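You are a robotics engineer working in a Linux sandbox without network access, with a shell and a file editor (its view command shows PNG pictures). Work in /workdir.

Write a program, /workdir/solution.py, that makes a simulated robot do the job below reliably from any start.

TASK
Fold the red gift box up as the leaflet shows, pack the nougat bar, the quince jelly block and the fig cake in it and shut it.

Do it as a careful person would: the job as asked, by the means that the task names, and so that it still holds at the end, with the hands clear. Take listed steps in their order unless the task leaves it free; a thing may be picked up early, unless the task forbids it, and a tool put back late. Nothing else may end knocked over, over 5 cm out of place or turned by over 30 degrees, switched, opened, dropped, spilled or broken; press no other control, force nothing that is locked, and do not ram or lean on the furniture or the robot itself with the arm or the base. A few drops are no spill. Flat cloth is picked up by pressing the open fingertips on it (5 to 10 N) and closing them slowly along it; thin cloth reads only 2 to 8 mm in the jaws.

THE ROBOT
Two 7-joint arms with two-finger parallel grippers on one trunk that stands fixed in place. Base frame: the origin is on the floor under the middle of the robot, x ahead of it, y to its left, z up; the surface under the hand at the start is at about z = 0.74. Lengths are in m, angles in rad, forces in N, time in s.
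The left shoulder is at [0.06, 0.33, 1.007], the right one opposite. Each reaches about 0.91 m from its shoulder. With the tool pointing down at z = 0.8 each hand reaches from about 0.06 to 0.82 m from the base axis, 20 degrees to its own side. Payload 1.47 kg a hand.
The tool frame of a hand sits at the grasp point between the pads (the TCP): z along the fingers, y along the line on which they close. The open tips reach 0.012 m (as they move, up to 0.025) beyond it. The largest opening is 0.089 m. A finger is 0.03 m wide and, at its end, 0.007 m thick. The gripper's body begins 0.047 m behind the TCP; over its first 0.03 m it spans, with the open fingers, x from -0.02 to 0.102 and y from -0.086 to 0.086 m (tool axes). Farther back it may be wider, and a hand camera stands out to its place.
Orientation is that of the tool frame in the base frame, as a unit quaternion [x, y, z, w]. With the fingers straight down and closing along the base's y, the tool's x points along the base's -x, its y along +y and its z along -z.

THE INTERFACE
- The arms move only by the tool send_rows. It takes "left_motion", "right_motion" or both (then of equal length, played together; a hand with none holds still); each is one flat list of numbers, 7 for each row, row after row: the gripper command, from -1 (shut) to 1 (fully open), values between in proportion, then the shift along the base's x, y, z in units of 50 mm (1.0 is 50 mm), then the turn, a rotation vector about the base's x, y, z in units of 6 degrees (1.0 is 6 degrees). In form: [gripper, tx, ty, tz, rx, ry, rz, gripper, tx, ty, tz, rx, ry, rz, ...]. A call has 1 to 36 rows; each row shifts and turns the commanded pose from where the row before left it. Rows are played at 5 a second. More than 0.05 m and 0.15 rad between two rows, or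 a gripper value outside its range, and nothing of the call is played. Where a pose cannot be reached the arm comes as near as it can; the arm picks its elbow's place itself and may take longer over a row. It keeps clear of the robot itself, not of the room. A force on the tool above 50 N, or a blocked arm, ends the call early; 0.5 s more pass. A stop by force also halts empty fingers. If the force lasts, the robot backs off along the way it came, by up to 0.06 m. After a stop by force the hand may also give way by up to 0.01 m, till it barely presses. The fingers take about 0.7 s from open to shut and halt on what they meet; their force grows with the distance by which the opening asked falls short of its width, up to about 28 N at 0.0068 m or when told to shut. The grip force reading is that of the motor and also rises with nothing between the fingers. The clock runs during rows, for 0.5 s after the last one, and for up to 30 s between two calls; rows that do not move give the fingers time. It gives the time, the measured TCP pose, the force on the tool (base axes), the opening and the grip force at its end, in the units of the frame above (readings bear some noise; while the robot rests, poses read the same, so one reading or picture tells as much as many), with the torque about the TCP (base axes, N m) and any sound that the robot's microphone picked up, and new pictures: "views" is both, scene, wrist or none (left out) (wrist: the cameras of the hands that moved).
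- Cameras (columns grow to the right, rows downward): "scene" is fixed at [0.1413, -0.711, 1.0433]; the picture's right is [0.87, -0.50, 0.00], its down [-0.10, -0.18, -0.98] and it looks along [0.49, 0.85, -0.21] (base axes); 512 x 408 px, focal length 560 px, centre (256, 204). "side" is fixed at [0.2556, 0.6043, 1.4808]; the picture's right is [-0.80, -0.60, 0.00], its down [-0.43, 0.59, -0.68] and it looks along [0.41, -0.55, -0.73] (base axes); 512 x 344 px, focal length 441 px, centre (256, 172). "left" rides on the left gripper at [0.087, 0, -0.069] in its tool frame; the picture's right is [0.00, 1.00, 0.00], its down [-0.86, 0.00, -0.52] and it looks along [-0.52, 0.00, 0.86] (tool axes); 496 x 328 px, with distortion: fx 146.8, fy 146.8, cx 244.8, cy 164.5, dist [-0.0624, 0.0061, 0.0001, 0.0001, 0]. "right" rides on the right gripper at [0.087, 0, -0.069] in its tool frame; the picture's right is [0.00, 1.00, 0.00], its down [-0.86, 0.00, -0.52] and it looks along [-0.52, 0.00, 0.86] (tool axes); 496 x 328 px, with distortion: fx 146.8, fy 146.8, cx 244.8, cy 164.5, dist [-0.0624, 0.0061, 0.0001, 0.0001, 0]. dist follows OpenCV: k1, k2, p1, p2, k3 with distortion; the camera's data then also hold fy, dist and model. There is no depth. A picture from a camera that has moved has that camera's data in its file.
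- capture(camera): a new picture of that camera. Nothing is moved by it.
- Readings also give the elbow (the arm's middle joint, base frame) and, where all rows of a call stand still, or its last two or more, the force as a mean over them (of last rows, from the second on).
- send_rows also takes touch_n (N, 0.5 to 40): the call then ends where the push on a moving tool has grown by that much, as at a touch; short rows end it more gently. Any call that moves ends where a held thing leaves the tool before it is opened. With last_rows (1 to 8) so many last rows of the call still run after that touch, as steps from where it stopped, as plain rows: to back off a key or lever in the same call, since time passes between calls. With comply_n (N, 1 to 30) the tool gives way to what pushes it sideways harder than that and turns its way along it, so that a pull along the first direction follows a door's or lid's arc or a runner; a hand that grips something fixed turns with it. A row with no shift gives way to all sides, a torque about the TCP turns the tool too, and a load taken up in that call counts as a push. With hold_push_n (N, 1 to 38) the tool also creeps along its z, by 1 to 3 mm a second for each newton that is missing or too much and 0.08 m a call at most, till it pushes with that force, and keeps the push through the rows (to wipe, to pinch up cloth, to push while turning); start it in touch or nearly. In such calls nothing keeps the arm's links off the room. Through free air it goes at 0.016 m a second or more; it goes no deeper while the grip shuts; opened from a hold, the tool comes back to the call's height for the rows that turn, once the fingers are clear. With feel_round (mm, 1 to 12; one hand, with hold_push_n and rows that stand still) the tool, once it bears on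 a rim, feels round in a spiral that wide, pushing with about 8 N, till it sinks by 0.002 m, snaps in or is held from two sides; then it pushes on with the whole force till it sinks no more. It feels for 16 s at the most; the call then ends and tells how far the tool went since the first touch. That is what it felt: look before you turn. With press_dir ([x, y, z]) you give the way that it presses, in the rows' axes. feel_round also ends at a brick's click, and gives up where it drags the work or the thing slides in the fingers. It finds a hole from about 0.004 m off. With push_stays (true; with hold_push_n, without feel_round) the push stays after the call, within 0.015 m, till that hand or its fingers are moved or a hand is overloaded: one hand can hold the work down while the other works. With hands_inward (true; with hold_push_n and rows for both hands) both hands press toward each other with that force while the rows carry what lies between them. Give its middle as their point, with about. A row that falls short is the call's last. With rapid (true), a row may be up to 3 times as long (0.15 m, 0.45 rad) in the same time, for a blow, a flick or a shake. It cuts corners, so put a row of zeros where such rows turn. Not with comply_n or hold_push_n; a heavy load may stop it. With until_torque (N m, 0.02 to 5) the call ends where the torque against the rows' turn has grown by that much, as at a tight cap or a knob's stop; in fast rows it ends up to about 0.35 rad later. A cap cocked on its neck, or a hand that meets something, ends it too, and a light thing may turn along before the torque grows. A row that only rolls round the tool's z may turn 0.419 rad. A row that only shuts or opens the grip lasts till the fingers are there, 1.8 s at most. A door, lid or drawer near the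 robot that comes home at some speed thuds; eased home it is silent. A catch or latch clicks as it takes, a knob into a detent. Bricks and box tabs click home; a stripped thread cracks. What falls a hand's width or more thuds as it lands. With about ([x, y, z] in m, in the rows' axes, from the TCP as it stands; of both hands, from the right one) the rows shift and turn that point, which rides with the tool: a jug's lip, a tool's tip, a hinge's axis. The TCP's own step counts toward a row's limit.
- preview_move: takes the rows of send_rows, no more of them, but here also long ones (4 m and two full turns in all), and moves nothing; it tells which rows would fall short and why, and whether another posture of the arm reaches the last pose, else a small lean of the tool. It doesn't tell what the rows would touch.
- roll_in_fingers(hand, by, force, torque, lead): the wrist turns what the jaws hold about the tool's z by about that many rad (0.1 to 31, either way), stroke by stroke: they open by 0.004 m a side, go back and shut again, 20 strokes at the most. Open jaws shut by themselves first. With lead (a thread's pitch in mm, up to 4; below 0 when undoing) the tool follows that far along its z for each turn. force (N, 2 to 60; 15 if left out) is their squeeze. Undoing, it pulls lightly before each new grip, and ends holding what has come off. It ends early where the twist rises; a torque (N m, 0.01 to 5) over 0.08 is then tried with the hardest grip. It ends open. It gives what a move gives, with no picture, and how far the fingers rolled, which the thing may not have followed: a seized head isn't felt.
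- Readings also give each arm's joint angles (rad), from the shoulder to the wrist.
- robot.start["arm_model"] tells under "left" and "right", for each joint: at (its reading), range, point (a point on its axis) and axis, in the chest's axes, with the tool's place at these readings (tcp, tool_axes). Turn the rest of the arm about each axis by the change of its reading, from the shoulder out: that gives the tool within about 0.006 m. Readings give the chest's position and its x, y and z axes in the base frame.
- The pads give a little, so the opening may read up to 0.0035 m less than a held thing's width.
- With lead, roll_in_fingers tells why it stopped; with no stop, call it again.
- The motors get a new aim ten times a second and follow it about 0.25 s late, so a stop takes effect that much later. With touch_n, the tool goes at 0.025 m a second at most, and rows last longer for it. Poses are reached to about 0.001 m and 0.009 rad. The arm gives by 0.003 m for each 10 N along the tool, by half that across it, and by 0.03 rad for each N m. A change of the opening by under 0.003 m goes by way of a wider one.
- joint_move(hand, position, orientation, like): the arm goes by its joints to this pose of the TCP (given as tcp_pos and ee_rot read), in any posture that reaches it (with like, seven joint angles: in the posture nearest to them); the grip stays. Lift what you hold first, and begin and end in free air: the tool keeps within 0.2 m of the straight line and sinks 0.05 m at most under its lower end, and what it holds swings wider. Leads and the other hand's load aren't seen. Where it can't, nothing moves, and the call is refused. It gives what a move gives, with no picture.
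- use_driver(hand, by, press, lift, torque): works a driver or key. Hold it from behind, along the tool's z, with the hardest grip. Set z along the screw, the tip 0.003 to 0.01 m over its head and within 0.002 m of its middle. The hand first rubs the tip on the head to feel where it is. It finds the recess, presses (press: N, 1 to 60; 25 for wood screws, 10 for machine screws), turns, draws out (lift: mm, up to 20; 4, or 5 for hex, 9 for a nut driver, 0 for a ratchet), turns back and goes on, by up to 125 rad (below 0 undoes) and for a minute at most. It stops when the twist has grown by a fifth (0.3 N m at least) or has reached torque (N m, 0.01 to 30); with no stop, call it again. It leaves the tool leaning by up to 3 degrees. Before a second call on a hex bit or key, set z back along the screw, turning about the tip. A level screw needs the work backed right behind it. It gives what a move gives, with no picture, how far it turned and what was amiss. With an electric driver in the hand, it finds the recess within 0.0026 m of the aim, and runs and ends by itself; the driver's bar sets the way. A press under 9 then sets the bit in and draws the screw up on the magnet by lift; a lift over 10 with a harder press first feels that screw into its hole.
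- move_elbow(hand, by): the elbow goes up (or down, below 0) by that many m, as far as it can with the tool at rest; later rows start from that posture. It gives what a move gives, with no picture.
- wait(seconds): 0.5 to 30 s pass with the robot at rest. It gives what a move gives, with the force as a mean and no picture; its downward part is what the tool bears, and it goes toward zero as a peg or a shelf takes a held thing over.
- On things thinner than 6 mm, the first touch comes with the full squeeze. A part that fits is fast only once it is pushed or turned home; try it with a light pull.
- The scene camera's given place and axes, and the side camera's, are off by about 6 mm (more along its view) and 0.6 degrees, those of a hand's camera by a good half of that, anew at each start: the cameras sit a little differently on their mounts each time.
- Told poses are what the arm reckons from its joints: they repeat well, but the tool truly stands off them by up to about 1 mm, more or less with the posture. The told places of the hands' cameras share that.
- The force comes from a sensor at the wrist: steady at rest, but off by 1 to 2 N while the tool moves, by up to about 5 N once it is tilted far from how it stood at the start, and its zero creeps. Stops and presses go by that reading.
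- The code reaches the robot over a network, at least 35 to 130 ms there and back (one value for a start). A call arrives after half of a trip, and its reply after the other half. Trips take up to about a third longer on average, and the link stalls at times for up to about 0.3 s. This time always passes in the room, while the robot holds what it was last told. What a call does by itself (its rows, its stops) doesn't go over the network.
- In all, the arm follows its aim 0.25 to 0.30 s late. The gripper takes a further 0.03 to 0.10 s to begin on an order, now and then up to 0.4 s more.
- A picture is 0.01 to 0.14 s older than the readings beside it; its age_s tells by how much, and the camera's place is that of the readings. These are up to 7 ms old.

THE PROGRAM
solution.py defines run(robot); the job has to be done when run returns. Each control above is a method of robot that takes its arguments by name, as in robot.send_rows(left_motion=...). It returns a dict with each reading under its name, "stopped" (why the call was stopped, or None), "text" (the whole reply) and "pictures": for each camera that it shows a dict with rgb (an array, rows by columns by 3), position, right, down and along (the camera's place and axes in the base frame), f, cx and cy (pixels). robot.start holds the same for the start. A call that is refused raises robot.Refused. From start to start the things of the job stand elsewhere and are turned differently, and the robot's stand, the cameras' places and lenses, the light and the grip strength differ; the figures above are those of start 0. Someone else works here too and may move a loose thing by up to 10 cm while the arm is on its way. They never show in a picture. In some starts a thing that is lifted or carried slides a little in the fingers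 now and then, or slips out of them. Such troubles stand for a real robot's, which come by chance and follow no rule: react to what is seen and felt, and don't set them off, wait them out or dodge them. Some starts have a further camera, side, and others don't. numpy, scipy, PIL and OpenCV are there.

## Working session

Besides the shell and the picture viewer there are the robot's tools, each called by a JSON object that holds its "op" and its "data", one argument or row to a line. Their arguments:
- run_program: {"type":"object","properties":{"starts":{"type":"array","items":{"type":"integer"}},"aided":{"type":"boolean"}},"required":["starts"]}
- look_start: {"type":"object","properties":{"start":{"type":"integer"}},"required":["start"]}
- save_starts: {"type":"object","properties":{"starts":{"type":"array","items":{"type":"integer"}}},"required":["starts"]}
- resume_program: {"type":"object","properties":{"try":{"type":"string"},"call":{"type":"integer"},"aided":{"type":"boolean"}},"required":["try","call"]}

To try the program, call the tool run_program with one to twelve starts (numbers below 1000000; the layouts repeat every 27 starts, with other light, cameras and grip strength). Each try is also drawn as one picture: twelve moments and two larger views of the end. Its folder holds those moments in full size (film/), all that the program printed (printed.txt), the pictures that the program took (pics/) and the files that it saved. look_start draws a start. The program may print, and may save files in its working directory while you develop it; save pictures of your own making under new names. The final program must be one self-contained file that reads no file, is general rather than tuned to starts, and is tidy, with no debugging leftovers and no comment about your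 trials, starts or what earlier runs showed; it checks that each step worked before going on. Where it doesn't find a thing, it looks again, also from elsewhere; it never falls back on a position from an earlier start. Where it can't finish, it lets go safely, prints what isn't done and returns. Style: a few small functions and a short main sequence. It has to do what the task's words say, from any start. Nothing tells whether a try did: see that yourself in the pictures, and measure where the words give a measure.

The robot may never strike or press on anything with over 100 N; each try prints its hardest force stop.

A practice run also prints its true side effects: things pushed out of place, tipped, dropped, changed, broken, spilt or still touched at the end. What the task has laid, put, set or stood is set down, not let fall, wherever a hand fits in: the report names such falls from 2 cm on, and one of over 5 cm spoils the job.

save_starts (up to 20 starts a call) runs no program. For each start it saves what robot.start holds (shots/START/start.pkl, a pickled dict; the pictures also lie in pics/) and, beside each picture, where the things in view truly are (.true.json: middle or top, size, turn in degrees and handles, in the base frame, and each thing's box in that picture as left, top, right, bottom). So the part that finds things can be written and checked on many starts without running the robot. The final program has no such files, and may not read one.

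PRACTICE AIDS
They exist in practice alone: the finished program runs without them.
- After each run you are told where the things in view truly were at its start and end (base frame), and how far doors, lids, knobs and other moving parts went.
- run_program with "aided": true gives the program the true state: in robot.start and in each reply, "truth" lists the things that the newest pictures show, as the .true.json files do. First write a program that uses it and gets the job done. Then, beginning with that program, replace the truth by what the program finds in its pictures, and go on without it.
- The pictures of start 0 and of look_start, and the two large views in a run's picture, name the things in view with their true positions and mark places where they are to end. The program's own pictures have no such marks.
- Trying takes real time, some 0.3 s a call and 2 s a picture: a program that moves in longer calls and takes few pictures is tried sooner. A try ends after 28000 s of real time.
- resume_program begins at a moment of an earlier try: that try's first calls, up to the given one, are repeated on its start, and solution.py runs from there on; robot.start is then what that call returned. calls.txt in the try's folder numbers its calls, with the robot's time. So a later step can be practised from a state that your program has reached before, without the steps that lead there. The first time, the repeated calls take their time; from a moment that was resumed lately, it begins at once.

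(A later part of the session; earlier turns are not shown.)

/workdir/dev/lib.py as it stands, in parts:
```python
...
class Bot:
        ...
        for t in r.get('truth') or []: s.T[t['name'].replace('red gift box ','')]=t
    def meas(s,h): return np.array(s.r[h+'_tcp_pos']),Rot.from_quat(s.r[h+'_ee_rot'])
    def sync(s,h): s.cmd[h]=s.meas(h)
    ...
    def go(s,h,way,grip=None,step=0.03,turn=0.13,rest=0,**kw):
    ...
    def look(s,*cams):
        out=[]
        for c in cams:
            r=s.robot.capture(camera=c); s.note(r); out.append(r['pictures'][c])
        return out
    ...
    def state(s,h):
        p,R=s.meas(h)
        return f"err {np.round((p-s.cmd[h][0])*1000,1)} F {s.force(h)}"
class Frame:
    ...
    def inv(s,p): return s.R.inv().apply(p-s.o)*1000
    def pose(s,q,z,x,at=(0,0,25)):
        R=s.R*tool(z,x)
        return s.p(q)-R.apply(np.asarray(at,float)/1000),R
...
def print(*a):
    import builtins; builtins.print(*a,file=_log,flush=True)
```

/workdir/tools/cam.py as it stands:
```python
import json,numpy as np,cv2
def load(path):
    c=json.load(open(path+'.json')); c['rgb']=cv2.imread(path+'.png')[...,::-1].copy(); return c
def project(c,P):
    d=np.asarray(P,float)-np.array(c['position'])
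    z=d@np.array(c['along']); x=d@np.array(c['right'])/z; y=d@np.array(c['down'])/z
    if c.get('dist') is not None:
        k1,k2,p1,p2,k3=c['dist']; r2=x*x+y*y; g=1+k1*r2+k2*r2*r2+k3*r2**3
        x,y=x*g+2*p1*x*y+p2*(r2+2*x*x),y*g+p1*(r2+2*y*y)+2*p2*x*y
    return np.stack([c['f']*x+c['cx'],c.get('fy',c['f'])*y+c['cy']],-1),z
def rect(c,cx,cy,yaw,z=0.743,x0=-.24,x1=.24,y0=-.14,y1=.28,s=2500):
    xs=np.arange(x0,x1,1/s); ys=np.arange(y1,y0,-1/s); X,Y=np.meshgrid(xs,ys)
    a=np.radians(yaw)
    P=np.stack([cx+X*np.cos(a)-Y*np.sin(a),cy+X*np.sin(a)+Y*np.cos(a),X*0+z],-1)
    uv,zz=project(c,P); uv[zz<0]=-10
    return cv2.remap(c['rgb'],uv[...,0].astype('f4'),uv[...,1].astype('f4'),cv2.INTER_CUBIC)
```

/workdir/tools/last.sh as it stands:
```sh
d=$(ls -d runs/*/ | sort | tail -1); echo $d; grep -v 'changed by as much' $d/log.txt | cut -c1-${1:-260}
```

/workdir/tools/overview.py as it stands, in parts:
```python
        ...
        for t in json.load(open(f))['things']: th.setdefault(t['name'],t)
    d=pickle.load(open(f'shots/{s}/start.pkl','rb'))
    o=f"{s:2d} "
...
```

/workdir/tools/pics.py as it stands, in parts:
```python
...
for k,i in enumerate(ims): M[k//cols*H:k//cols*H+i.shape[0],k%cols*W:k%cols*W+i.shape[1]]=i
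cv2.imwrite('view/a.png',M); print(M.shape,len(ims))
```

```bash
cd /workdir; sh tools/last.sh
```

```text
runs/009_start2/
err [0. 0. 0.] F [-4.13  1.86 24.6 ]
[35.1, -117.3, -0.8]
err [0.5 0.1 0. ] F [0.05 0.03 0.24] [34.9, -111.5, 0.1]
err [0. 0. 0.] F [ 0.1 -0.2  0.3] [34.1, -109.4, 0.2]
err [0. 0. 0.] F [-8.86 -1.63  3.54] [35.7, -106.2, -0.8] [-1.33  0.97 24.23]
10 err [0. 0. 0.] F [-9.2 -2.7 -0.8] [35.9, -103.4, 7.6] [ 0.8  0.6 24. ] (7.5, [0.574, -0.012, 0.741])
20 err [0. 0. 0.] F [-7.8 -2.  -1.4] [36.2, -98.8, 16.9] [ 1.5  1.  24.1] (14.3, [0.576, -0.012, 0.741])
30 err [0. 0. 0.] F [-12.9  -4.    2.1] [36.6, -93.4, 26.9] [ 3.3  0.7 24.2] (24.2, [0.577, -0.012, 0.741])
45 err [0. 0. 0.] F [-11.   -4.1   6. ] [36.3, -82.5, 43.1] [ 3.7  0.6 24.3] (42.3, [0.578, -0.012, 0.741])
  OFF right [4.  0.8 0.5] ['t: 28.9'] ["right joints allow a turn about the tool's z of: [0.0, -6.283]"]
(15.9, [0.577, -0.012, 0.741])
  STOP right stopped in row 11 (left hand): the force on the tool passed its limit at 50 N (the readings are from after the stop); the commanded pose is now the me
-90 err [0. 0. 0.] F [-13.85  -3.86   4.08] [34.3, -94.0, 5.6] (15.1, [0.584, -0.011, 0.741])
-80 err [-0.3 -0.1  0.3] F [-2.95 -0.82 -0.06] [35.2, -80.5, 18.2] (24.9, [0.59, -0.011, 0.741])
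-70 err [-0.8 -0.6 -0.1] F [-3.42 -1.46  0.18] [35.7, -71.0, 27.8] (34.2, [0.594, -0.011, 0.742])
-60 err [-1.  -0.6 -0.9] F [-4.34 -1.01  0.22] [35.7, -61.2, 37.0] (42.8, [0.598, -0.011, 0.742])
(18.6, [0.597, -0.012, 0.741])
(18.6, [0.597, -0.012, 0.741])
-48 err [0.  0.1 0.2] F [-0.16 -0.19  0.17] [35.0, -48.1, 40.1] (18.6, [0.597, -0.012, 0.741])
(18.6, [0.597, -0.012, 0.741])
-40 err [-0.5  0.3  0.7] F [ 0.   -0.02  0.33] [34.7, -40.6, 40.7] (18.6, [0.597, -0.012, 0.741])
(18.6, [0.597, -0.012, 0.741])
-30 err [-0.5  0.   0.3] F [-0.12 -0.13  0.21] [35.0, -30.6, 40.3] (18.6, [0.597, -0.012, 0.741])
(18.6, [0.597, -0.012, 0.741])
-20 err [-0.5 -0.1  0.5] F [-0.21 -0.36  0.1 ] [35.1, -20.6, 40.5] (18.6, [0.597, -0.012, 0.741])
(18.6, [0.597, -0.012, 0.741])
(18.5, [0.597, -0.012, 0.741])
(18.5, [0.597, -0.012, 0.741])
```

```bash
cd /workdir
cat > tools/grip.py <<'E'
import sys,pickle; sys.path.insert(0,'tools')
from cam import *
from scipy.spatial.transform import Rotation as Rot
def plane(c,o,a,b,ra,rb,s):
    A,Bv=np.meshgrid(np.arange(*ra,1/s),np.arange(*rb,1/s))
    P=o+(A[...,None]*a+Bv[...,None]*b)/1000
    uv,z=project(c,P); uv[z<0.005]=-10
    im=cv2.remap(c['rgb'],uv[...,0].astype('f4'),uv[...,1].astype('f4'),cv2.INTER_CUBIC)
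    im=(255*(im/255.)**0.55).astype('u1')
    for v in range(-300,300,20):
        if ra[0]<v<ra[1]: x=int((v-ra[0])*s); cv2.line(im,(x,0),(x,im.shape[0]),(0,200,255) if v else (255,0,0),1); cv2.putText(im,str(v),(x+1,10),0,.33,(255,0,255))
        if rb[0]<v<rb[1]: y=int((v-rb[0])*s); cv2.line(im,(0,y),(im.shape[1],y),(0,200,255) if v else (255,0,0),1); cv2.putText(im,str(v),(0,y-1),0,.33,(255,0,255))
    return im
X,Y,Z=np.eye(3)
ims=[]
for n in ['003_left','002_left']:
    c=load('runs/003_start2/pics/'+n)
    c.update(position=[.087,0,-.069],right=[0,1,0],down=[-.856,0,-.517],along=[-.517,0,.856])
    ims.append(plane(c,np.array([.015,0,0]),Y,Z,(-95,95),(-75,35),4))
top=np.hstack(ims)
ims=[]
for s,h,a in [(8,'right',X),(4,'right',X),(7,'left',Y)]:
    d=pickle.load(open(f'shots/{s}/start.pkl','rb')); c=d['pictures']['scene']
    R=Rot.from_quat(d[h+'_ee_rot']); p=np.array(d[h+'_tcp_pos'])
    print(s,R.inv().apply(c['position']-p))
    ims.append(plane(c,p,R.apply(a),R.apply(Z),(-110,130),(-230,30),2.1))
bot=np.hstack(ims); W=max(top.shape[1],bot.shape[1])
pad=lambda i:np.pad(i,((0,0),(0,W-i.shape[1]),(0,0)))
cv2.imwrite('view/a.png',np.vstack([pad(top),pad(bot)])[...,::-1])
E
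python3 tools/grip.py
```

```text
8 [ 0.04736591 -0.58290643 -0.0676    ]
4 [-0.0916 -0.4266 -0.216 ]
7 [ 0.3784916   0.56901838 -0.03194081]
```

View /workdir/view/a.png

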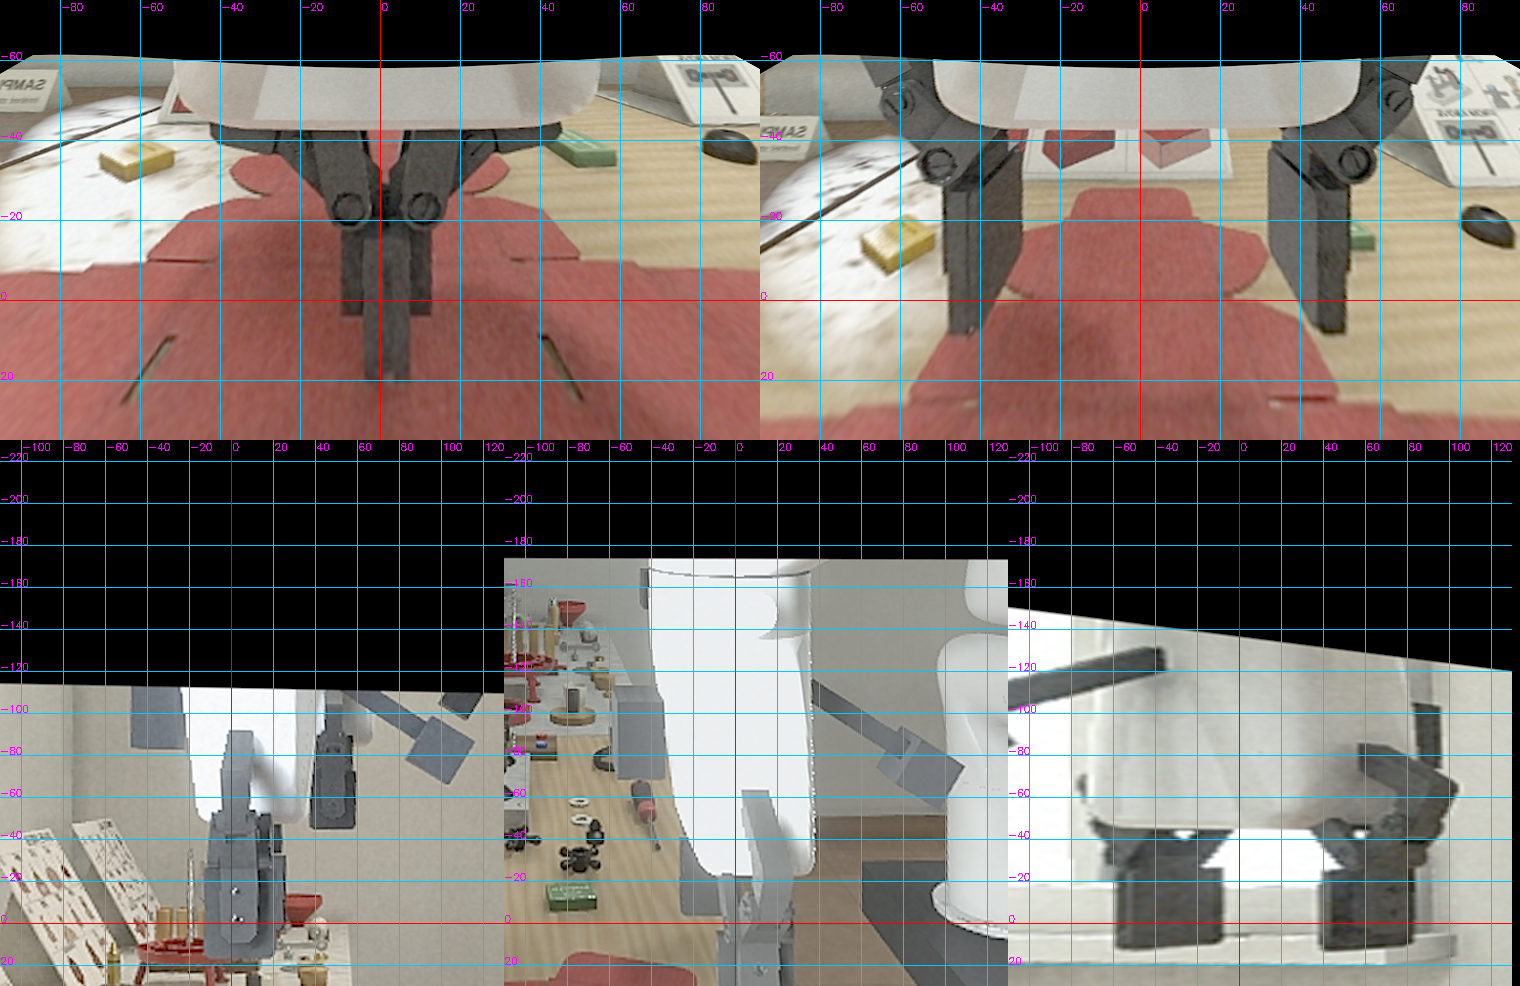

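```bash
cd /workdir
cat > solution.py <<'E'
import sys; sys.path.insert(0,'/workdir/dev')
from lib import *
def run(robot):
    b=Bot(robot)
    def box():
        b.look('left'); t=b.T['red gift box']; print('  box',t['centre'],t['yaw']); return Frame(*t['centre'][:2],t['yaw'])
    B=box(); at=(0,0,12)
    P=lambda F,h: F.pose((0,0,h),(0,0,-1),(0,-1,0),at)
    for N,to in [(5,(0.50,0,-57)),(12,(0.50,0,-90))]:
        b.go('left',P(B,40),grip=1); b.go('left',P(B,8))
        b.go('left',P(B,-4),touch_n=2,step=0.0015)
        b.go('left',[],rest=3,hold_push_n=N,push_stays=True); print(b.state('left'))
        h=B.inv(b.cmd['left'][0])[2]-12; F=Frame(*to)
        b.go('left',P(F,h),step=0.006,turn=0.04,hold_push_n=N); print(b.state('left'),b.r['left_ft_torque'])
        b.go('left',P(F,40)); B=box()
    def prev(h,pose):
        p,R=b.cmd[h]; d=pose[0]-p; w=(pose[1]*R.inv()).as_rotvec(); n=12
        r=robot.preview_move(**{h+'_motion':[float(x) for x in (-1,*(d/n/.05),*(w/n/np.radians(6)))]*n})
        return r['text']
    b.go('left',B.pose((-40,0,30),(0,0,-1),(0,-1,0)),grip=-1)
    b.go('right',B.pose((250,0,30),(0,0,-1),(0,-1,0)),grip=-1)
    print(prev('right',B.pose((10,0,30),(0,0,-1),(0,-1,0))))
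    b.go('right',B.pose((100,0,30),(0,0,-1),(0,-1,0)),step=0.01); print(b.r['text'])
    b.go('right',B.pose((70,0,30),(0,0,-1),(0,-1,0)),step=0.003,touch_n=5); print(b.r['text'])
    b.look('scene')
E
```

```text
(no output)
```

{"op": "run_program", "data": {
  "starts": [19],
  "aided": true
}}

```text
start 19: the program ran to its end; ended at 31 s after 21 calls; force stops 0; side effects: none; picture: runs/010_start19/film.png
truly, at the start (base frame, m): red gift box middle [0.542, 0.004, 0.741], turned -87.0 degrees; nougat bar middle [0.613, -0.344, 0.748], turned -136.0 degrees; red gift box inside top [0.546, 0.005, 0.743], turned -87.0 degrees; quince jelly block middle [0.483, -0.289, 0.748], turned -101.0 degrees; fig cake middle [0.697, 0.207, 0.748], turned 116.0 degrees; red gift box left front ear middle [0.46, 0.1, 0.741], turned to -0.0 degrees (shut 90.0, open 0.0); red gift box left wall top middle [0.533, 0.154, 0.741], turned to -0.0 degrees (shut 90.0, open 0.0); red gift box left outer wall middle [0.535, 0.119, 0.741], turned to -0.0 degrees (shut 90.0, open 0.0); red gift box left inner wall middle [0.531, 0.188, 0.741], turned to -0.0 degrees (shut 90.0, open 0.0); red gift box front wall middle [0.465, 0.0, 0.741], turned to 0.0 degrees (shut 90.0, open 0.0); red gift box left back ear middle [0.612, 0.109, 0.741], turned to 0.0 degrees (shut 90.0, open 0.0); red gift box back wall middle [0.62, 0.009, 0.741], turned to -0.0 degrees (shut 90.0, open 0.0); red gift box right front ear middle [0.472, -0.1, 0.741], turned to -0.0 degrees (shut 90.0, open 0.0); cross head middle [0.575, 0.345, 0.753], turned 135.0 degrees; red gift box right inner wall middle [0.553, -0.179, 0.741], turned to -0.0 degrees (shut 90.0, open 0.0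); red gift box left lid wing middle [0.69, 0.108, 0.741], turned to 0.0 degrees (shut 90.0, open 0.0)
truly, at the end (base frame, m): red gift box middle [0.51, 0.0, 0.742], turned -79.0 degrees; nougat bar middle [0.613, -0.344, 0.748], turned -136.0 degrees; red gift box inside top [0.513, 0.001, 0.743], turned -79.0 degrees; quince jelly block middle [0.483, -0.289, 0.748], turned -101.0 degrees; fig cake middle [0.697, 0.207, 0.748], turned 116.0 degrees; red gift box right outer wall middle [0.531, -0.113, 0.742], turned to 0.3 degrees (shut 90.0, open 0.0); red gift box left outer wall middle [0.488, 0.113, 0.742], turned to 0.3 degrees (shut 90.0, open 0.0); red gift box right wall top middle [0.537, -0.147, 0.742], turned to -0.0 degrees (shut 90.0, open 0.0); red gift box right back ear middle [0.603, -0.084, 0.742], turned to 0.2 degrees (shut 90.0, open 0.0); red gift box right front ear middle [0.453, -0.112, 0.742], turned to 0.2 degrees (shut 90.0, open 0.0); red gift box front wall middle [0.433, -0.014, 0.742], turned to 0.2 degrees (shut 90.0, open 0.0); red gift box back wall middle [0.586, 0.015, 0.741], turned to 0.0 degrees (shut 90.0, open 0.0); red gift box left front ear middle [0.416, 0.085, 0.742], turned to 0.2 degrees (shut 90.0, open 0.0); red gift box left back ear middle [0.566, 0.113, 0.742], turned to 0.5 degrees (shut 90.0, open 0.0); red gift box left wall top middle [0.482, 0.148, 0.742], turned to -0.1 degrees (shut 90.0, open 0.0); red gift box right inner wall middle [0.544, -0.18, 0.742], turned to -0.0 degrees (shut 90.0, open 0.0)
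truly, parts that move: red gift box left front ear turns from 90 (shut) to 0 (open) degrees: -0 at the start, -0 to 0.2 on the way, 0.2 at the end; red gift box left wall top turns from 90 (shut) to 0 (open) degrees: -0 at the start, -0.1 to -0 on the way, -0.1 at the end; red gift box left outer wall turns from 90 (shut) to 0 (open) degrees: -0 at the start, -0 to 0.3 on the way, 0.3 at the end; red gift box left inner wall turns from 90 (shut) to 0 (open) degrees: -0 at the start, -0 to -0 on the way, -0 at the end; red gift box front wall turns from 90 (shut) to 0 (open) degrees: 0 at the start, 0 to 0.2 on the way, 0.2 at the end; red gift box left back ear turns from 90 (shut) to 0 (open) degrees: 0 at the start, 0 to 0.5 on the way, 0.5 at the end; red gift box back wall turns from 90 (shut) to 0 (open) degrees: -0 at the start, -0 to -0 on the way, 0 at the end; red gift box right front ear turns from 90 (shut) to 0 (open) degrees: -0 at the start, -0 to 0.2 on the way, 0.2 at the end
```

```bash
cd /workdir; sh tools/last.sh 400 | grep -v 'elbow\|torque:\|grasp_f\|finger_gap\|ee_rot\|wrist_f'
```

```text
runs/010_start19/
  box [0.542, 0.004, 0.741] -87.0
err [0. 0. 0.] F [-1.47  1.07  5.14]
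err [0. 0. 0.] F [1.7 0.8 4.4] [-0.04, 0.09, -0.11]
  box [0.516, 0.001, 0.742] -76.0
err [0. 0. 0.] F [-2.67  1.42  9.93]
err [0. 0. 0.] F [ 2.5  0.9 12.2] [0.12, 0.12, 0.12]
  STOP left stopped in row 2 (left hand): the held thing left the tool; the commanded pose is now the measured one
  box [0.51, 0.0, 0.742] -79.0
  OFF left [-2.4  1.8 -3.8] ['t: 21.1'] ["left joints allow a turn about the tool's z of: [1.396, -6.109]"]
right hand would fall short: row 11, 12 (row 11: the arm would meet the other arm; short by 0.007 m and 0.0 rad; no clear posture reaches the last pose from here; it does with the tool turned by [0.14, 0.209, 0.0] rad about the base axes)
t: 27.9
left_tcp_pos: [0.5004, 0.0408, 0.7911]
left_joint angles: [0.866, 0.459, -0.302, 1.995, 0.211, 0.723, -2.515]
right_tcp_pos: [0.5293, -0.0987, 0.7949]
right_joint angles: [2.66, -0.756, -2.087, 1.967, -0.831, 0.935, -2.328]
right joints allow a turn about the tool's z of: [5.585, -0.873]
chest position: [-0.0, 0.0001, 1.007]
chest axes: [[1.0, 0.0, 0.0], [0.0, 1.0, 0.0], [0.0, 0.0, 1.0]]
t: 30.6
left_tcp_pos: [0.5004, 0.0408, 0.7911]
left_joint angles: [0.866, 0.459, -0.302, 1.995, 0.211, 0.723, -2.515]
right_tcp_pos: [0.5236, -0.0699, 0.7945]
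right_joint angles: [2.731, -0.78, -2.091, 1.93, -0.843, 0.955, -2.276]
right joints allow a turn about the tool's z of: [5.585, -0.873]
chest position: [-0.0, 0.0001, 1.007]
chest axes: [[1.0, 0.0, 0.0], [0.0, 1.0, 0.0], [0.0, 0.0, 1.0]]
```

```bash
cd /workdir
cat > tools/layout.py <<'E'
import sys,glob,pickle; sys.path.insert(0,'tools')
from cam import *
ims=[]
for s in range(27):
    d=pickle.load(open(f'shots/{s}/start.pkl','rb'))
    if s<27: print(s,np.round(d['left_joint angles'],1),np.round(d['right_joint angles'],1))
    L=[rect(d['pictures'][c],0.55,0,-90,z=0.741,x0=-.5,x1=.5,y0=-.3,y1=.42,s=300) for c in ['left','right']]
    im=L[0].copy(); w=im.shape[1]//2; im[:,w:]=L[1][:,w:]
    for x in [.4,.5,.6,.7,.8]:
        y=int((0.97-x)*300); cv2.line(im,(0,y),(8,y),(0,255,255),1); cv2.line(im,(w-3,y),(w+3,y),(0,255,255),1)
    cv2.putText(im,str(s),(12,14),0,.5,(0,255,0),1); ims.append(im)
ims+=[ims[0]*0]*3
cv2.imwrite('view/a.png',np.vstack([np.hstack(ims[i*5:i*5+5]) for i in range(6)])[...,::-1])
E
python3 tools/layout.py
```

```text
0 [ 1.3 -0.3 -0.9  2.1 -0.2  1.3 -2.6] [-0.9  0.8  1.4  1.6 -0.8  1.5 -2.5]
1 [ 0.7 -0.4 -0.3  2.2 -0.1  1.3 -2.7] [ 1.4 -0.6 -0.8  2.1 -0.4  1.5 -2.4]
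2 [ 0.7 -0.3 -0.3  2.1 -0.1  1.3 -2.7] [-1.8 -0.5  1.5  1.8  0.5  1.4  2.7]
3 [ 0.6 -0.1 -0.   2.1 -0.   1.2 -2.6] [ 1.1 -0.4 -0.9  2.  -0.3  1.4 -2.8]
4 [ 0.7 -0.3 -0.3  2.2 -0.1  1.3 -2.7] [ 1.7 -0.7 -1.2  2.  -0.7  1.5 -2.4]
5 [ 0.7 -0.2 -0.2  2.1 -0.   1.2 -2.6] [ 1.3 -0.7 -0.8  2.2 -0.4  1.5 -2.4]
6 [ 0.7 -0.2 -0.2  2.1 -0.   1.2 -2.6] [ 1.5 -0.4 -0.9  2.  -0.3  1.4 -2.4]
7 [ 0.7 -0.2 -0.2  2.1 -0.1  1.3 -2.7] [ 0.6 -0.1 -0.2  2.1 -0.   1.1 -2.8]
8 [ 0.7 -0.3 -0.1  2.  -0.   1.4 -2.5] [ 1.4 -0.5 -0.8  2.2 -0.4  1.4 -2.4]
9 [ 1.8 -0.7 -1.4  1.8 -0.7  1.5 -2.6] [ 0.8 -0.3 -0.2  2.1 -0.1  1.4 -2.5]
10 [ 0.9 -0.4 -0.5  2.1 -0.2  1.4 -2.6] [-1.2  0.4  1.5  1.9 -0.5  1.2 -2.6]
11 [ 0.7 -0.2 -0.2  2.2 -0.1  1.2 -2.7] [ 1.4 -0.6 -0.8  2.1 -0.4  1.5 -2.4]
12 [ 1.1 -0.4 -0.4  2.1 -0.2  1.4 -2.4] [ 1.4 -0.6 -0.8  2.1 -0.4  1.4 -2.4]
13 [ 0.5 -0.1  0.   2.1  0.   1.1 -2.6] [-1.  -0.6  0.7  2.2  0.4  1.4  2.7]
14 [-0.4  0.3  0.7  1.7 -0.2  1.2 -2.8] [ 1.4 -0.5 -0.9  2.2 -0.4  1.4 -2.4]
15 [ 0.7 -0.3 -0.1  2.1 -0.   1.4 -2.5] [ 1.9 -0.5 -1.5  1.8 -0.6  1.4 -2.7]
16 [ 0.6 -0.2 -0.3  2.1 -0.1  1.2 -2.8] [ 1.4 -0.5 -0.8  2.1 -0.4  1.4 -2.4]
17 [ 0.7 -0.1 -0.2  1.9 -0.   1.3 -2.6] [ 1.4 -0.5 -0.8  2.1 -0.4  1.5 -2.4]
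18 [ 0.7 -0.2 -0.2  2.1 -0.1  1.2 -2.7] [ 1.3 -0.7 -0.7  2.1 -0.5  1.6 -2.4]
19 [ 1.  -0.2 -0.4  2.  -0.1  1.3 -2.6] [ 1.3 -0.8 -0.7  2.2 -0.5  1.6 -2.4]
20 [ 0.8 -0.3 -0.1  2.1 -0.   1.4 -2.5] [ 1.3 -0.7 -0.7  2.1 -0.5  1.6 -2.4]
21 [-0.5  0.4  0.8  1.6 -0.3  1.3 -2.8] [ 0.8 -0.3 -0.1  2.  -0.   1.4 -2.5]
22 [ 0.7 -0.3 -0.3  2.2 -0.1  1.2 -2.7] [ 1.5 -0.3 -0.9  2.  -0.2  1.4 -2.5]
23 [ 0.7 -0.3 -0.1  2.  -0.   1.4 -2.5] [ 1.3 -0.7 -0.8  2.2 -0.5  1.5 -2.4]
24 [ 0.7 -0.3 -0.3  2.1 -0.1  1.4 -2.7] [ 1.4 -0.4 -0.9  2.2 -0.3  1.2 -2.5]
25 [ 1.  -0.6 -0.6  2.1 -0.3  1.5 -2.6] [-0.9 -0.3  0.3  2.   0.1  1.4  2.5]
26 [ 1.1 -0.4 -0.4  2.1 -0.2  1.4 -2.4] [ 1.6 -0.6 -1.1  2.2 -0.5  1.3 -2.4]
```

View /workdir/view/a.png

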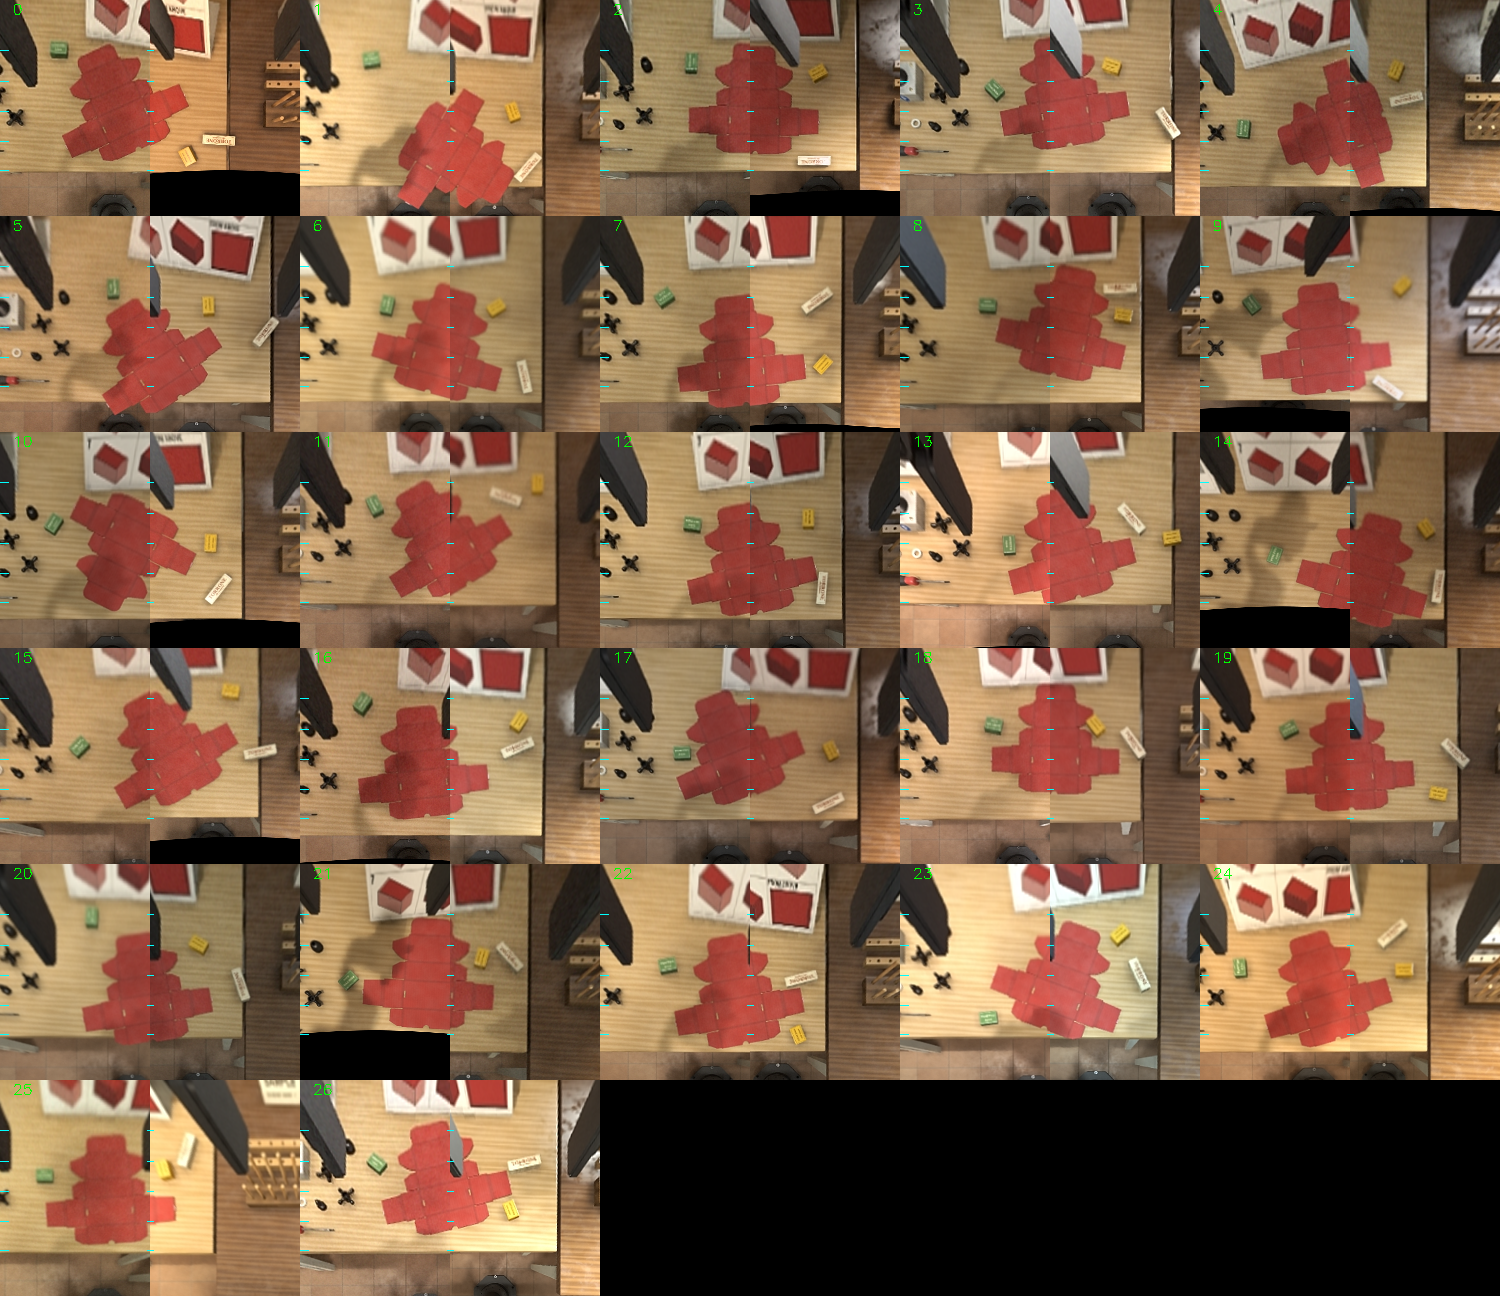

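```bash
cd /workdir
cat > dev/model.py <<'E'
import numpy as np, cv2
from scipy.spatial.transform import Rotation as Rot
from scipy.spatial import ConvexHull, cKDTree
def sd(a): return np.sin(np.radians(a))
def cd(a): return np.cos(np.radians(a))
def sym(h): return h+[(-x,y) for x,y in h[::-1]]
def mir(p,sx,sy=1): return [(sx*x,sy*y) for x,y in p]
EAR=[(80,49.5),(119,49.5),(122,53),(122,91),(97,106),(80,106.5)]
WING=[(72,112),(80,113),(97,120),(110,130),(126,149),(126,171.5),(72,192.5)]
# name: parent, hinge point, outward direction, outline
PANELS={'base':(None,None,None,sym([(83.25,-46.5),(83.25,46.5)])),
 'front':('base',(0,-46.5),(0,-1),sym([(80,-46.5),(80,-108.7)])),
 'back':('base',(0,46.5),(0,1),sym([(80,46.5),(80,109.4)])),
 'lid':('back',(0,109.4),(0,1),sym([(72,109.4),(72,199)])),
 'tuck':('lid',(0,199),(0,1),sym([(67.5,199),(67.5,237),(65,246),(58.5,252.5),(49.5,255)]))}
for s,n in ((1,'r'),(-1,'l')):
    PANELS[n+'fe']=('front',(80*s,0),(s,0),mir(EAR,s,-1))
    PANELS[n+'be']=('back',(80*s,0),(s,0),mir(EAR,s))
    PANELS[n+'wing']=('lid',(72*s,0),(s,0),mir(WING,s))
    PANELS[n+'out']=('base',(83.25*s,0),(s,0),mir([(83.25,-47),(146.3,-47),(146.3,47),(83.25,47)],s))
    PANELS[n+'top']=(n+'out',(146.3*s,0),(s,0),mir([(146.3,-43.5),(153.1,-43.5),(153.1,43.5),(146.3,43.5)],s))
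    PANELS[n+'in']=(n+'top',(153.1*s,0),(s,0),mir([(153.1,-43.3),(213,-40.5),(213,40.5),(153.1,43.3)],s))
def fk(ang):
    T={}
    for n,(par,h,d,_) in PANELS.items():
        if par is None: T[n]=(np.eye(3),np.zeros(3)); continue
        R=Rot.from_rotvec(np.array([d[1],-d[0],0.])*np.radians(ang.get(n,0))).as_matrix(); c=np.array([*h,1.5])
        Rp,tp=T[par]; T[n]=(Rp@R,Rp@(c-R@c)+tp)
    return T
def bx(x,y,z): return [(a,b,c) for a in x for b in y for c in z]
def pieces(gap=0):
    g=gap/2; a=np.arccos((g-8.2)/55); dz=55*np.sin(a)-54.4; out=[]
    for s in (1,-1):
        f=lambda P:[(x,s*(g+y),z+dz) for x,y,z in P]
        out.append(('pad',f(bx((-15,15),(0,6.5),(-18,24.5)))))
        out.append(('fback',f(bx((-11,11),(0,12),(-18,4)))))
        out.append(('froot',f([(x,y,z) for x in (-16,16) for y,z in [(0,-18),(16,-16),(34,-33),(33,-43),(5,-30)]])))
        m=(g+27+35)/2+22
        out.append(('knuckle',[(x,s*y,z) for x in (-8,8) for y,z in [(g+27,-30+dz),(g+36,-36+dz),(m+6,-55+dz/2),(m,-85),(35,-91)]]))
    out.append(('body',bx((-20,20),(-53,53),(-47,))+bx((-24,24),(-53,53),(-110,))+bx((-38,38),(-48,48),(-145,))))
    out.append(('bbox',bx((-47,-22),(-15,15),(-120,-82))))
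    out.append(('cam',bx((78,112),(-14,14),(-98,-64))))
    out.append(('strut',bx((22,30),(-5,5),(-130,-120))+bx((85,90),(-5,5),(-95,-85))))
    out.append(('wrist',[(42*cd(t),42*sd(t),z) for t in range(0,360,30) for z in (-145,-290)]))
    return [(n,np.array(p,float)) for n,p in out]
_c={}
def samples(gap):
    if gap not in _c:
        P=[];N=[]
        for n,p in pieces(gap):
            for t in ConvexHull(p).simplices:
                a,b,c=p[t]; k=int(max(np.linalg.norm(a-b),np.linalg.norm(a-c),np.linalg.norm(b-c))/(2 if n in('pad','fback') else 4))+1
                q=[a+(b-a)*i/k+(c-a)*j/k for i in range(k+1) for j in range(k+1-i)]; P+=q; N+=[n]*len(q)
        P,i=np.unique(np.round(P,0),axis=0,return_index=True); _c[gap]=(P,np.array(N)[i])
    return _c[gap]
def lean(az,tilt,cam):
    z=-np.array([sd(tilt)*cd(az),sd(tilt)*sd(az),cd(tilt)])
    R0=Rot.from_matrix([[cd(cam),sd(cam),0],[sd(cam),-cd(cam),0],[0,0,-1]])
    return Rot.from_rotvec(np.radians(tilt)*np.array([-sd(az),cd(az),0]))*R0
def hand(tip,R,gap=0,at=(0,0,24.5)): return (np.array(tip,float)-R.apply(at),R,gap)
def polydist(Q,poly):
    poly=np.array(poly,float); a=poly; e=np.roll(poly,-1,0)-a
    d=Q[:,None]-a; t=np.clip((d*e).sum(-1)/(e*e).sum(-1),0,1)
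    D=np.linalg.norm(d-t[...,None]*e,axis=-1).min(1)
    cr=e[:,0]*d[...,1]-e[:,1]*d[...,0]
    return np.where((cr>=0).all(1)|(cr<=0).all(1),0,D)
def clear(h,ang,lim=12):
    P,N=samples(h[2]); W=h[1].apply(P)+h[0]; out={}
    for n,(R,t) in fk(ang).items():
        Q=(W-t)@R; m=np.abs(Q[:,2]-1.5)<lim+2
        if m.any():
            D=np.hypot(polydist(Q[m,:2],PANELS[n][3]),np.maximum(np.abs(Q[m,2]-1.5)-1.5,0))
            for part in set(N[m][D<lim]): out[n+'/'+part]=round(D[N[m]==part].min())
    for part in set(N[W[:,2]<lim]): out['table/'+part]=round(W[N==part,2].min())
    return out
def between(a,b):
    A=a[1].apply(samples(a[2])[0])+a[0]; B=b[1].apply(samples(b[2])[0])+b[0]
    d,i=cKDTree(A).query(B); k=d.argmin(); return round(d[k]),str(samples(a[2])[1][i[k]]),str(samples(b[2])[1][k])
def sweep(name,states,lim=10):
    best={}; hh=(999,)
    for ang,hs in states:
        for i,h in enumerate(hs):
            for k,v in clear(h,ang,lim).items(): best[f'{i}:{k}']=min(v,best.get(f'{i}:{k}',99))
        if len(hs)==2: hh=min(hh,between(*hs))
    print(name,'| hands',hh,'|',' '.join(f'{k}={v}' for k,v in sorted(best.items()) if not k.endswith(('table/pad','base/pad'))))
E
cat > dev/design1.py <<'E'
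from model import *
for H in [hand((-35,-15,8),lean(245,40,335)),hand((-35,-10,8),lean(235,42,325))]:
  for az,t,cam in [(60,20,330),(45,30,315),(30,35,300),(20,40,290),(90,15,270),(90,15,0),(90,20,180)]:
    R=lean(az,t,cam); st=[]
    for a in (60,80,100,122):
        P=samples(0)[0]; n=np.array([0,-sd(a),cd(a)]); u=np.array([0,cd(a),sd(a)])
        tipc=np.array([(x,y,24.5) for x in(-15,15) for y in (-6,6)]); k=(R.apply(tipc)@n).argmax()
        st.append(({'back':a},[H,hand(np.array([25,46.5,1.5])+50*u-1.5*n,R,at=tipc[k])]))
    sweep(f'back {az,t,cam}',st[1:]); 
E
cd dev; time python3 design1.py
```

```text
back (60, 20, 330) | hands (51, 'knuckle', 'body') | 0:lid/body=0 0:lid/knuckle=0 0:lwing/body=0 0:tuck/body=1 0:tuck/knuckle=5 1:back/fback=8 1:back/pad=0 1:lid/body=0 1:lid/fback=0 1:lid/froot=0 1:lid/knuckle=0 1:lid/pad=2 1:rwing/cam=0 1:tuck/body=0 1:tuck/knuckle=0 1:tuck/strut=6
back (45, 30, 315) | hands (68, 'pad', 'pad') | 0:lid/body=0 0:lid/knuckle=0 0:lwing/body=0 0:tuck/body=1 0:tuck/knuckle=5 1:back/fback=9 1:back/pad=0 1:lid/body=0 1:lid/fback=3 1:lid/froot=0 1:lid/knuckle=0 1:lid/pad=3 1:rwing/cam=0 1:tuck/body=0 1:tuck/knuckle=0
back (30, 35, 300) | hands (68, 'pad', 'pad') | 0:lid/body=0 0:lid/knuckle=0 0:lwing/body=0 0:tuck/body=1 0:tuck/knuckle=5 1:back/fback=8 1:back/pad=0 1:lid/body=0 1:lid/fback=3 1:lid/froot=0 1:lid/knuckle=0 1:lid/pad=2 1:rwing/body=0 1:rwing/cam=0 1:rwing/strut=10 1:tuck/body=0 1:tuck/knuckle=0
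back (20, 40, 290) | hands (64, 'fback', 'pad') | 0:lid/body=0 0:lid/knuckle=0 0:lwing/body=0 0:tuck/body=1 0:tuck/knuckle=5 1:back/fback=7 1:back/pad=0 1:lid/body=0 1:lid/fback=3 1:lid/froot=0 1:lid/knuckle=0 1:lid/pad=1 1:rwing/body=0 1:rwing/cam=0 1:rwing/froot=9 1:rwing/knuckle=9 1:rwing/strut=10 1:tuck/body=0 1:tuck/knuckle=0
back (90, 15, 270) | hands (39, 'body', 'cam') | 0:lid/body=0 0:lid/knuckle=0 0:lwing/body=0 0:tuck/body=1 0:tuck/knuckle=5 1:back/fback=9 1:back/pad=0 1:lid/body=0 1:lid/fback=6 1:lid/froot=3 1:lid/pad=1 1:rwing/body=0 1:tuck/body=0 1:tuck/cam=0 1:tuck/strut=0
back (90, 15, 0) | hands (54, 'body', 'body') | 0:lid/body=0 0:lid/knuckle=0 0:lwing/body=0 0:tuck/body=1 0:tuck/knuckle=5 1:back/fback=8 1:back/pad=0 1:lid/bbox=4 1:lid/body=0 1:lid/fback=0 1:lid/froot=0 1:lid/knuckle=0 1:lid/pad=1 1:rwing/body=8 1:tuck/bbox=0 1:tuck/body=0 1:tuck/knuckle=0
back (90, 20, 180) | hands (39, 'knuckle', 'body') | 0:lid/body=0 0:lid/knuckle=0 0:lwing/body=0 0:tuck/body=1 0:tuck/knuckle=5 1:back/fback=8 1:back/pad=0 1:lid/body=0 1:lid/cam=7 1:lid/fback=0 1:lid/froot=0 1:lid/knuckle=0 1:lid/pad=2 1:lwing/cam=7 1:tuck/bbox=10 1:tuck/body=0 1:tuck/cam=10 1:tuck/knuckle=0
back (60, 20, 330) | hands (51, 'knuckle', 'body') | 0:lid/body=0 0:lid/froot=10 0:lid/knuckle=0 0:lwing/body=0 0:lwing/knuckle=10 0:tuck/body=0 0:tuck/knuckle=5 1:back/fback=8 1:back/pad=0 1:lid/body=0 1:lid/fback=0 1:lid/froot=0 1:lid/knuckle=0 1:lid/pad=2 1:rwing/cam=0 1:tuck/body=0 1:tuck/knuckle=0 1:tuck/strut=6
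back (45, 30, 315) | hands (67, 'pad', 'pad') | 0:lid/body=0 0:lid/froot=10 0:lid/knuckle=0 0:lwing/body=0 0:lwing/knuckle=10 0:tuck/body=0 0:tuck/knuckle=5 1:back/fback=9 1:back/pad=0 1:lid/body=0 1:lid/fback=3 1:lid/froot=0 1:lid/knuckle=0 1:lid/pad=3 1:rwing/cam=0 1:tuck/body=0 1:tuck/knuckle=0
back (30, 35, 300) | hands (67, 'pad', 'pad') | 0:lid/body=0 0:lid/froot=10 0:lid/knuckle=0 0:lwing/body=0 0:lwing/knuckle=10 0:tuck/body=0 0:tuck/knuckle=5 1:back/fback=8 1:back/pad=0 1:lid/body=0 1:lid/fback=3 1:lid/froot=0 1:lid/knuckle=0 1:lid/pad=2 1:rwing/body=0 1:rwing/cam=0 1:rwing/strut=10 1:tuck/body=0 1:tuck/knuckle=0
back (20, 40, 290) | hands (63, 'fback', 'pad') | 0:lid/body=0 0:lid/froot=10 0:lid/knuckle=0 0:lwing/body=0 0:lwing/knuckle=10 0:tuck/body=0 0:tuck/knuckle=5 1:back/fback=7 1:back/pad=0 1:lid/body=0 1:lid/fback=3 1:lid/froot=0 1:lid/knuckle=0 1:lid/pad=1 1:rwing/body=0 1:rwing/cam=0 1:rwing/froot=9 1:rwing/knuckle=9 1:rwing/strut=10 1:tuck/body=0 1:tuck/knuckle=0
back (90, 15, 270) | hands (48, 'body', 'cam') | 0:lid/body=0 0:lid/froot=10 0:lid/knuckle=0 0:lwing/body=0 0:lwing/knuckle=10 0:tuck/body=0 0:tuck/knuckle=5 1:back/fback=9 1:back/pad=0 1:lid/body=0 1:lid/fback=6 1:lid/froot=3 1:lid/pad=1 1:rwing/body=0 1:tuck/body=0 1:tuck/cam=0 1:tuck/strut=0
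back (90, 15, 0) | hands (57, 'body', 'body') | 0:lid/body=0 0:lid/froot=10 0:lid/knuckle=0 0:lwing/body=0 0:lwing/knuckle=10 0:tuck/body=0 0:tuck/knuckle=5 1:back/fback=8 1:back/pad=0 1:lid/bbox=4 1:lid/body=0 1:lid/fback=0 1:lid/froot=0 1:lid/knuckle=0 1:lid/pad=1 1:rwing/body=8 1:tuck/bbox=0 1:tuck/body=0 1:tuck/knuckle=0
back (90, 20, 180) | hands (40, 'knuckle', 'body') | 0:lid/body=0 0:lid/froot=10 0:lid/knuckle=0 0:lwing/body=0 0:lwing/knuckle=10 0:tuck/body=0 0:tuck/knuckle=5 1:back/fback=8 1:back/pad=0 1:lid/body=0 1:lid/cam=7 1:lid/fback=0 1:lid/froot=0 1:lid/knuckle=0 1:lid/pad=2 1:lwing/cam=7 1:tuck/bbox=10 1:tuck/body=0 1:tuck/cam=10 1:tuck/knuckle=0
real	0m19.342s
user	0m19.339s
sys	0m0.112s
```

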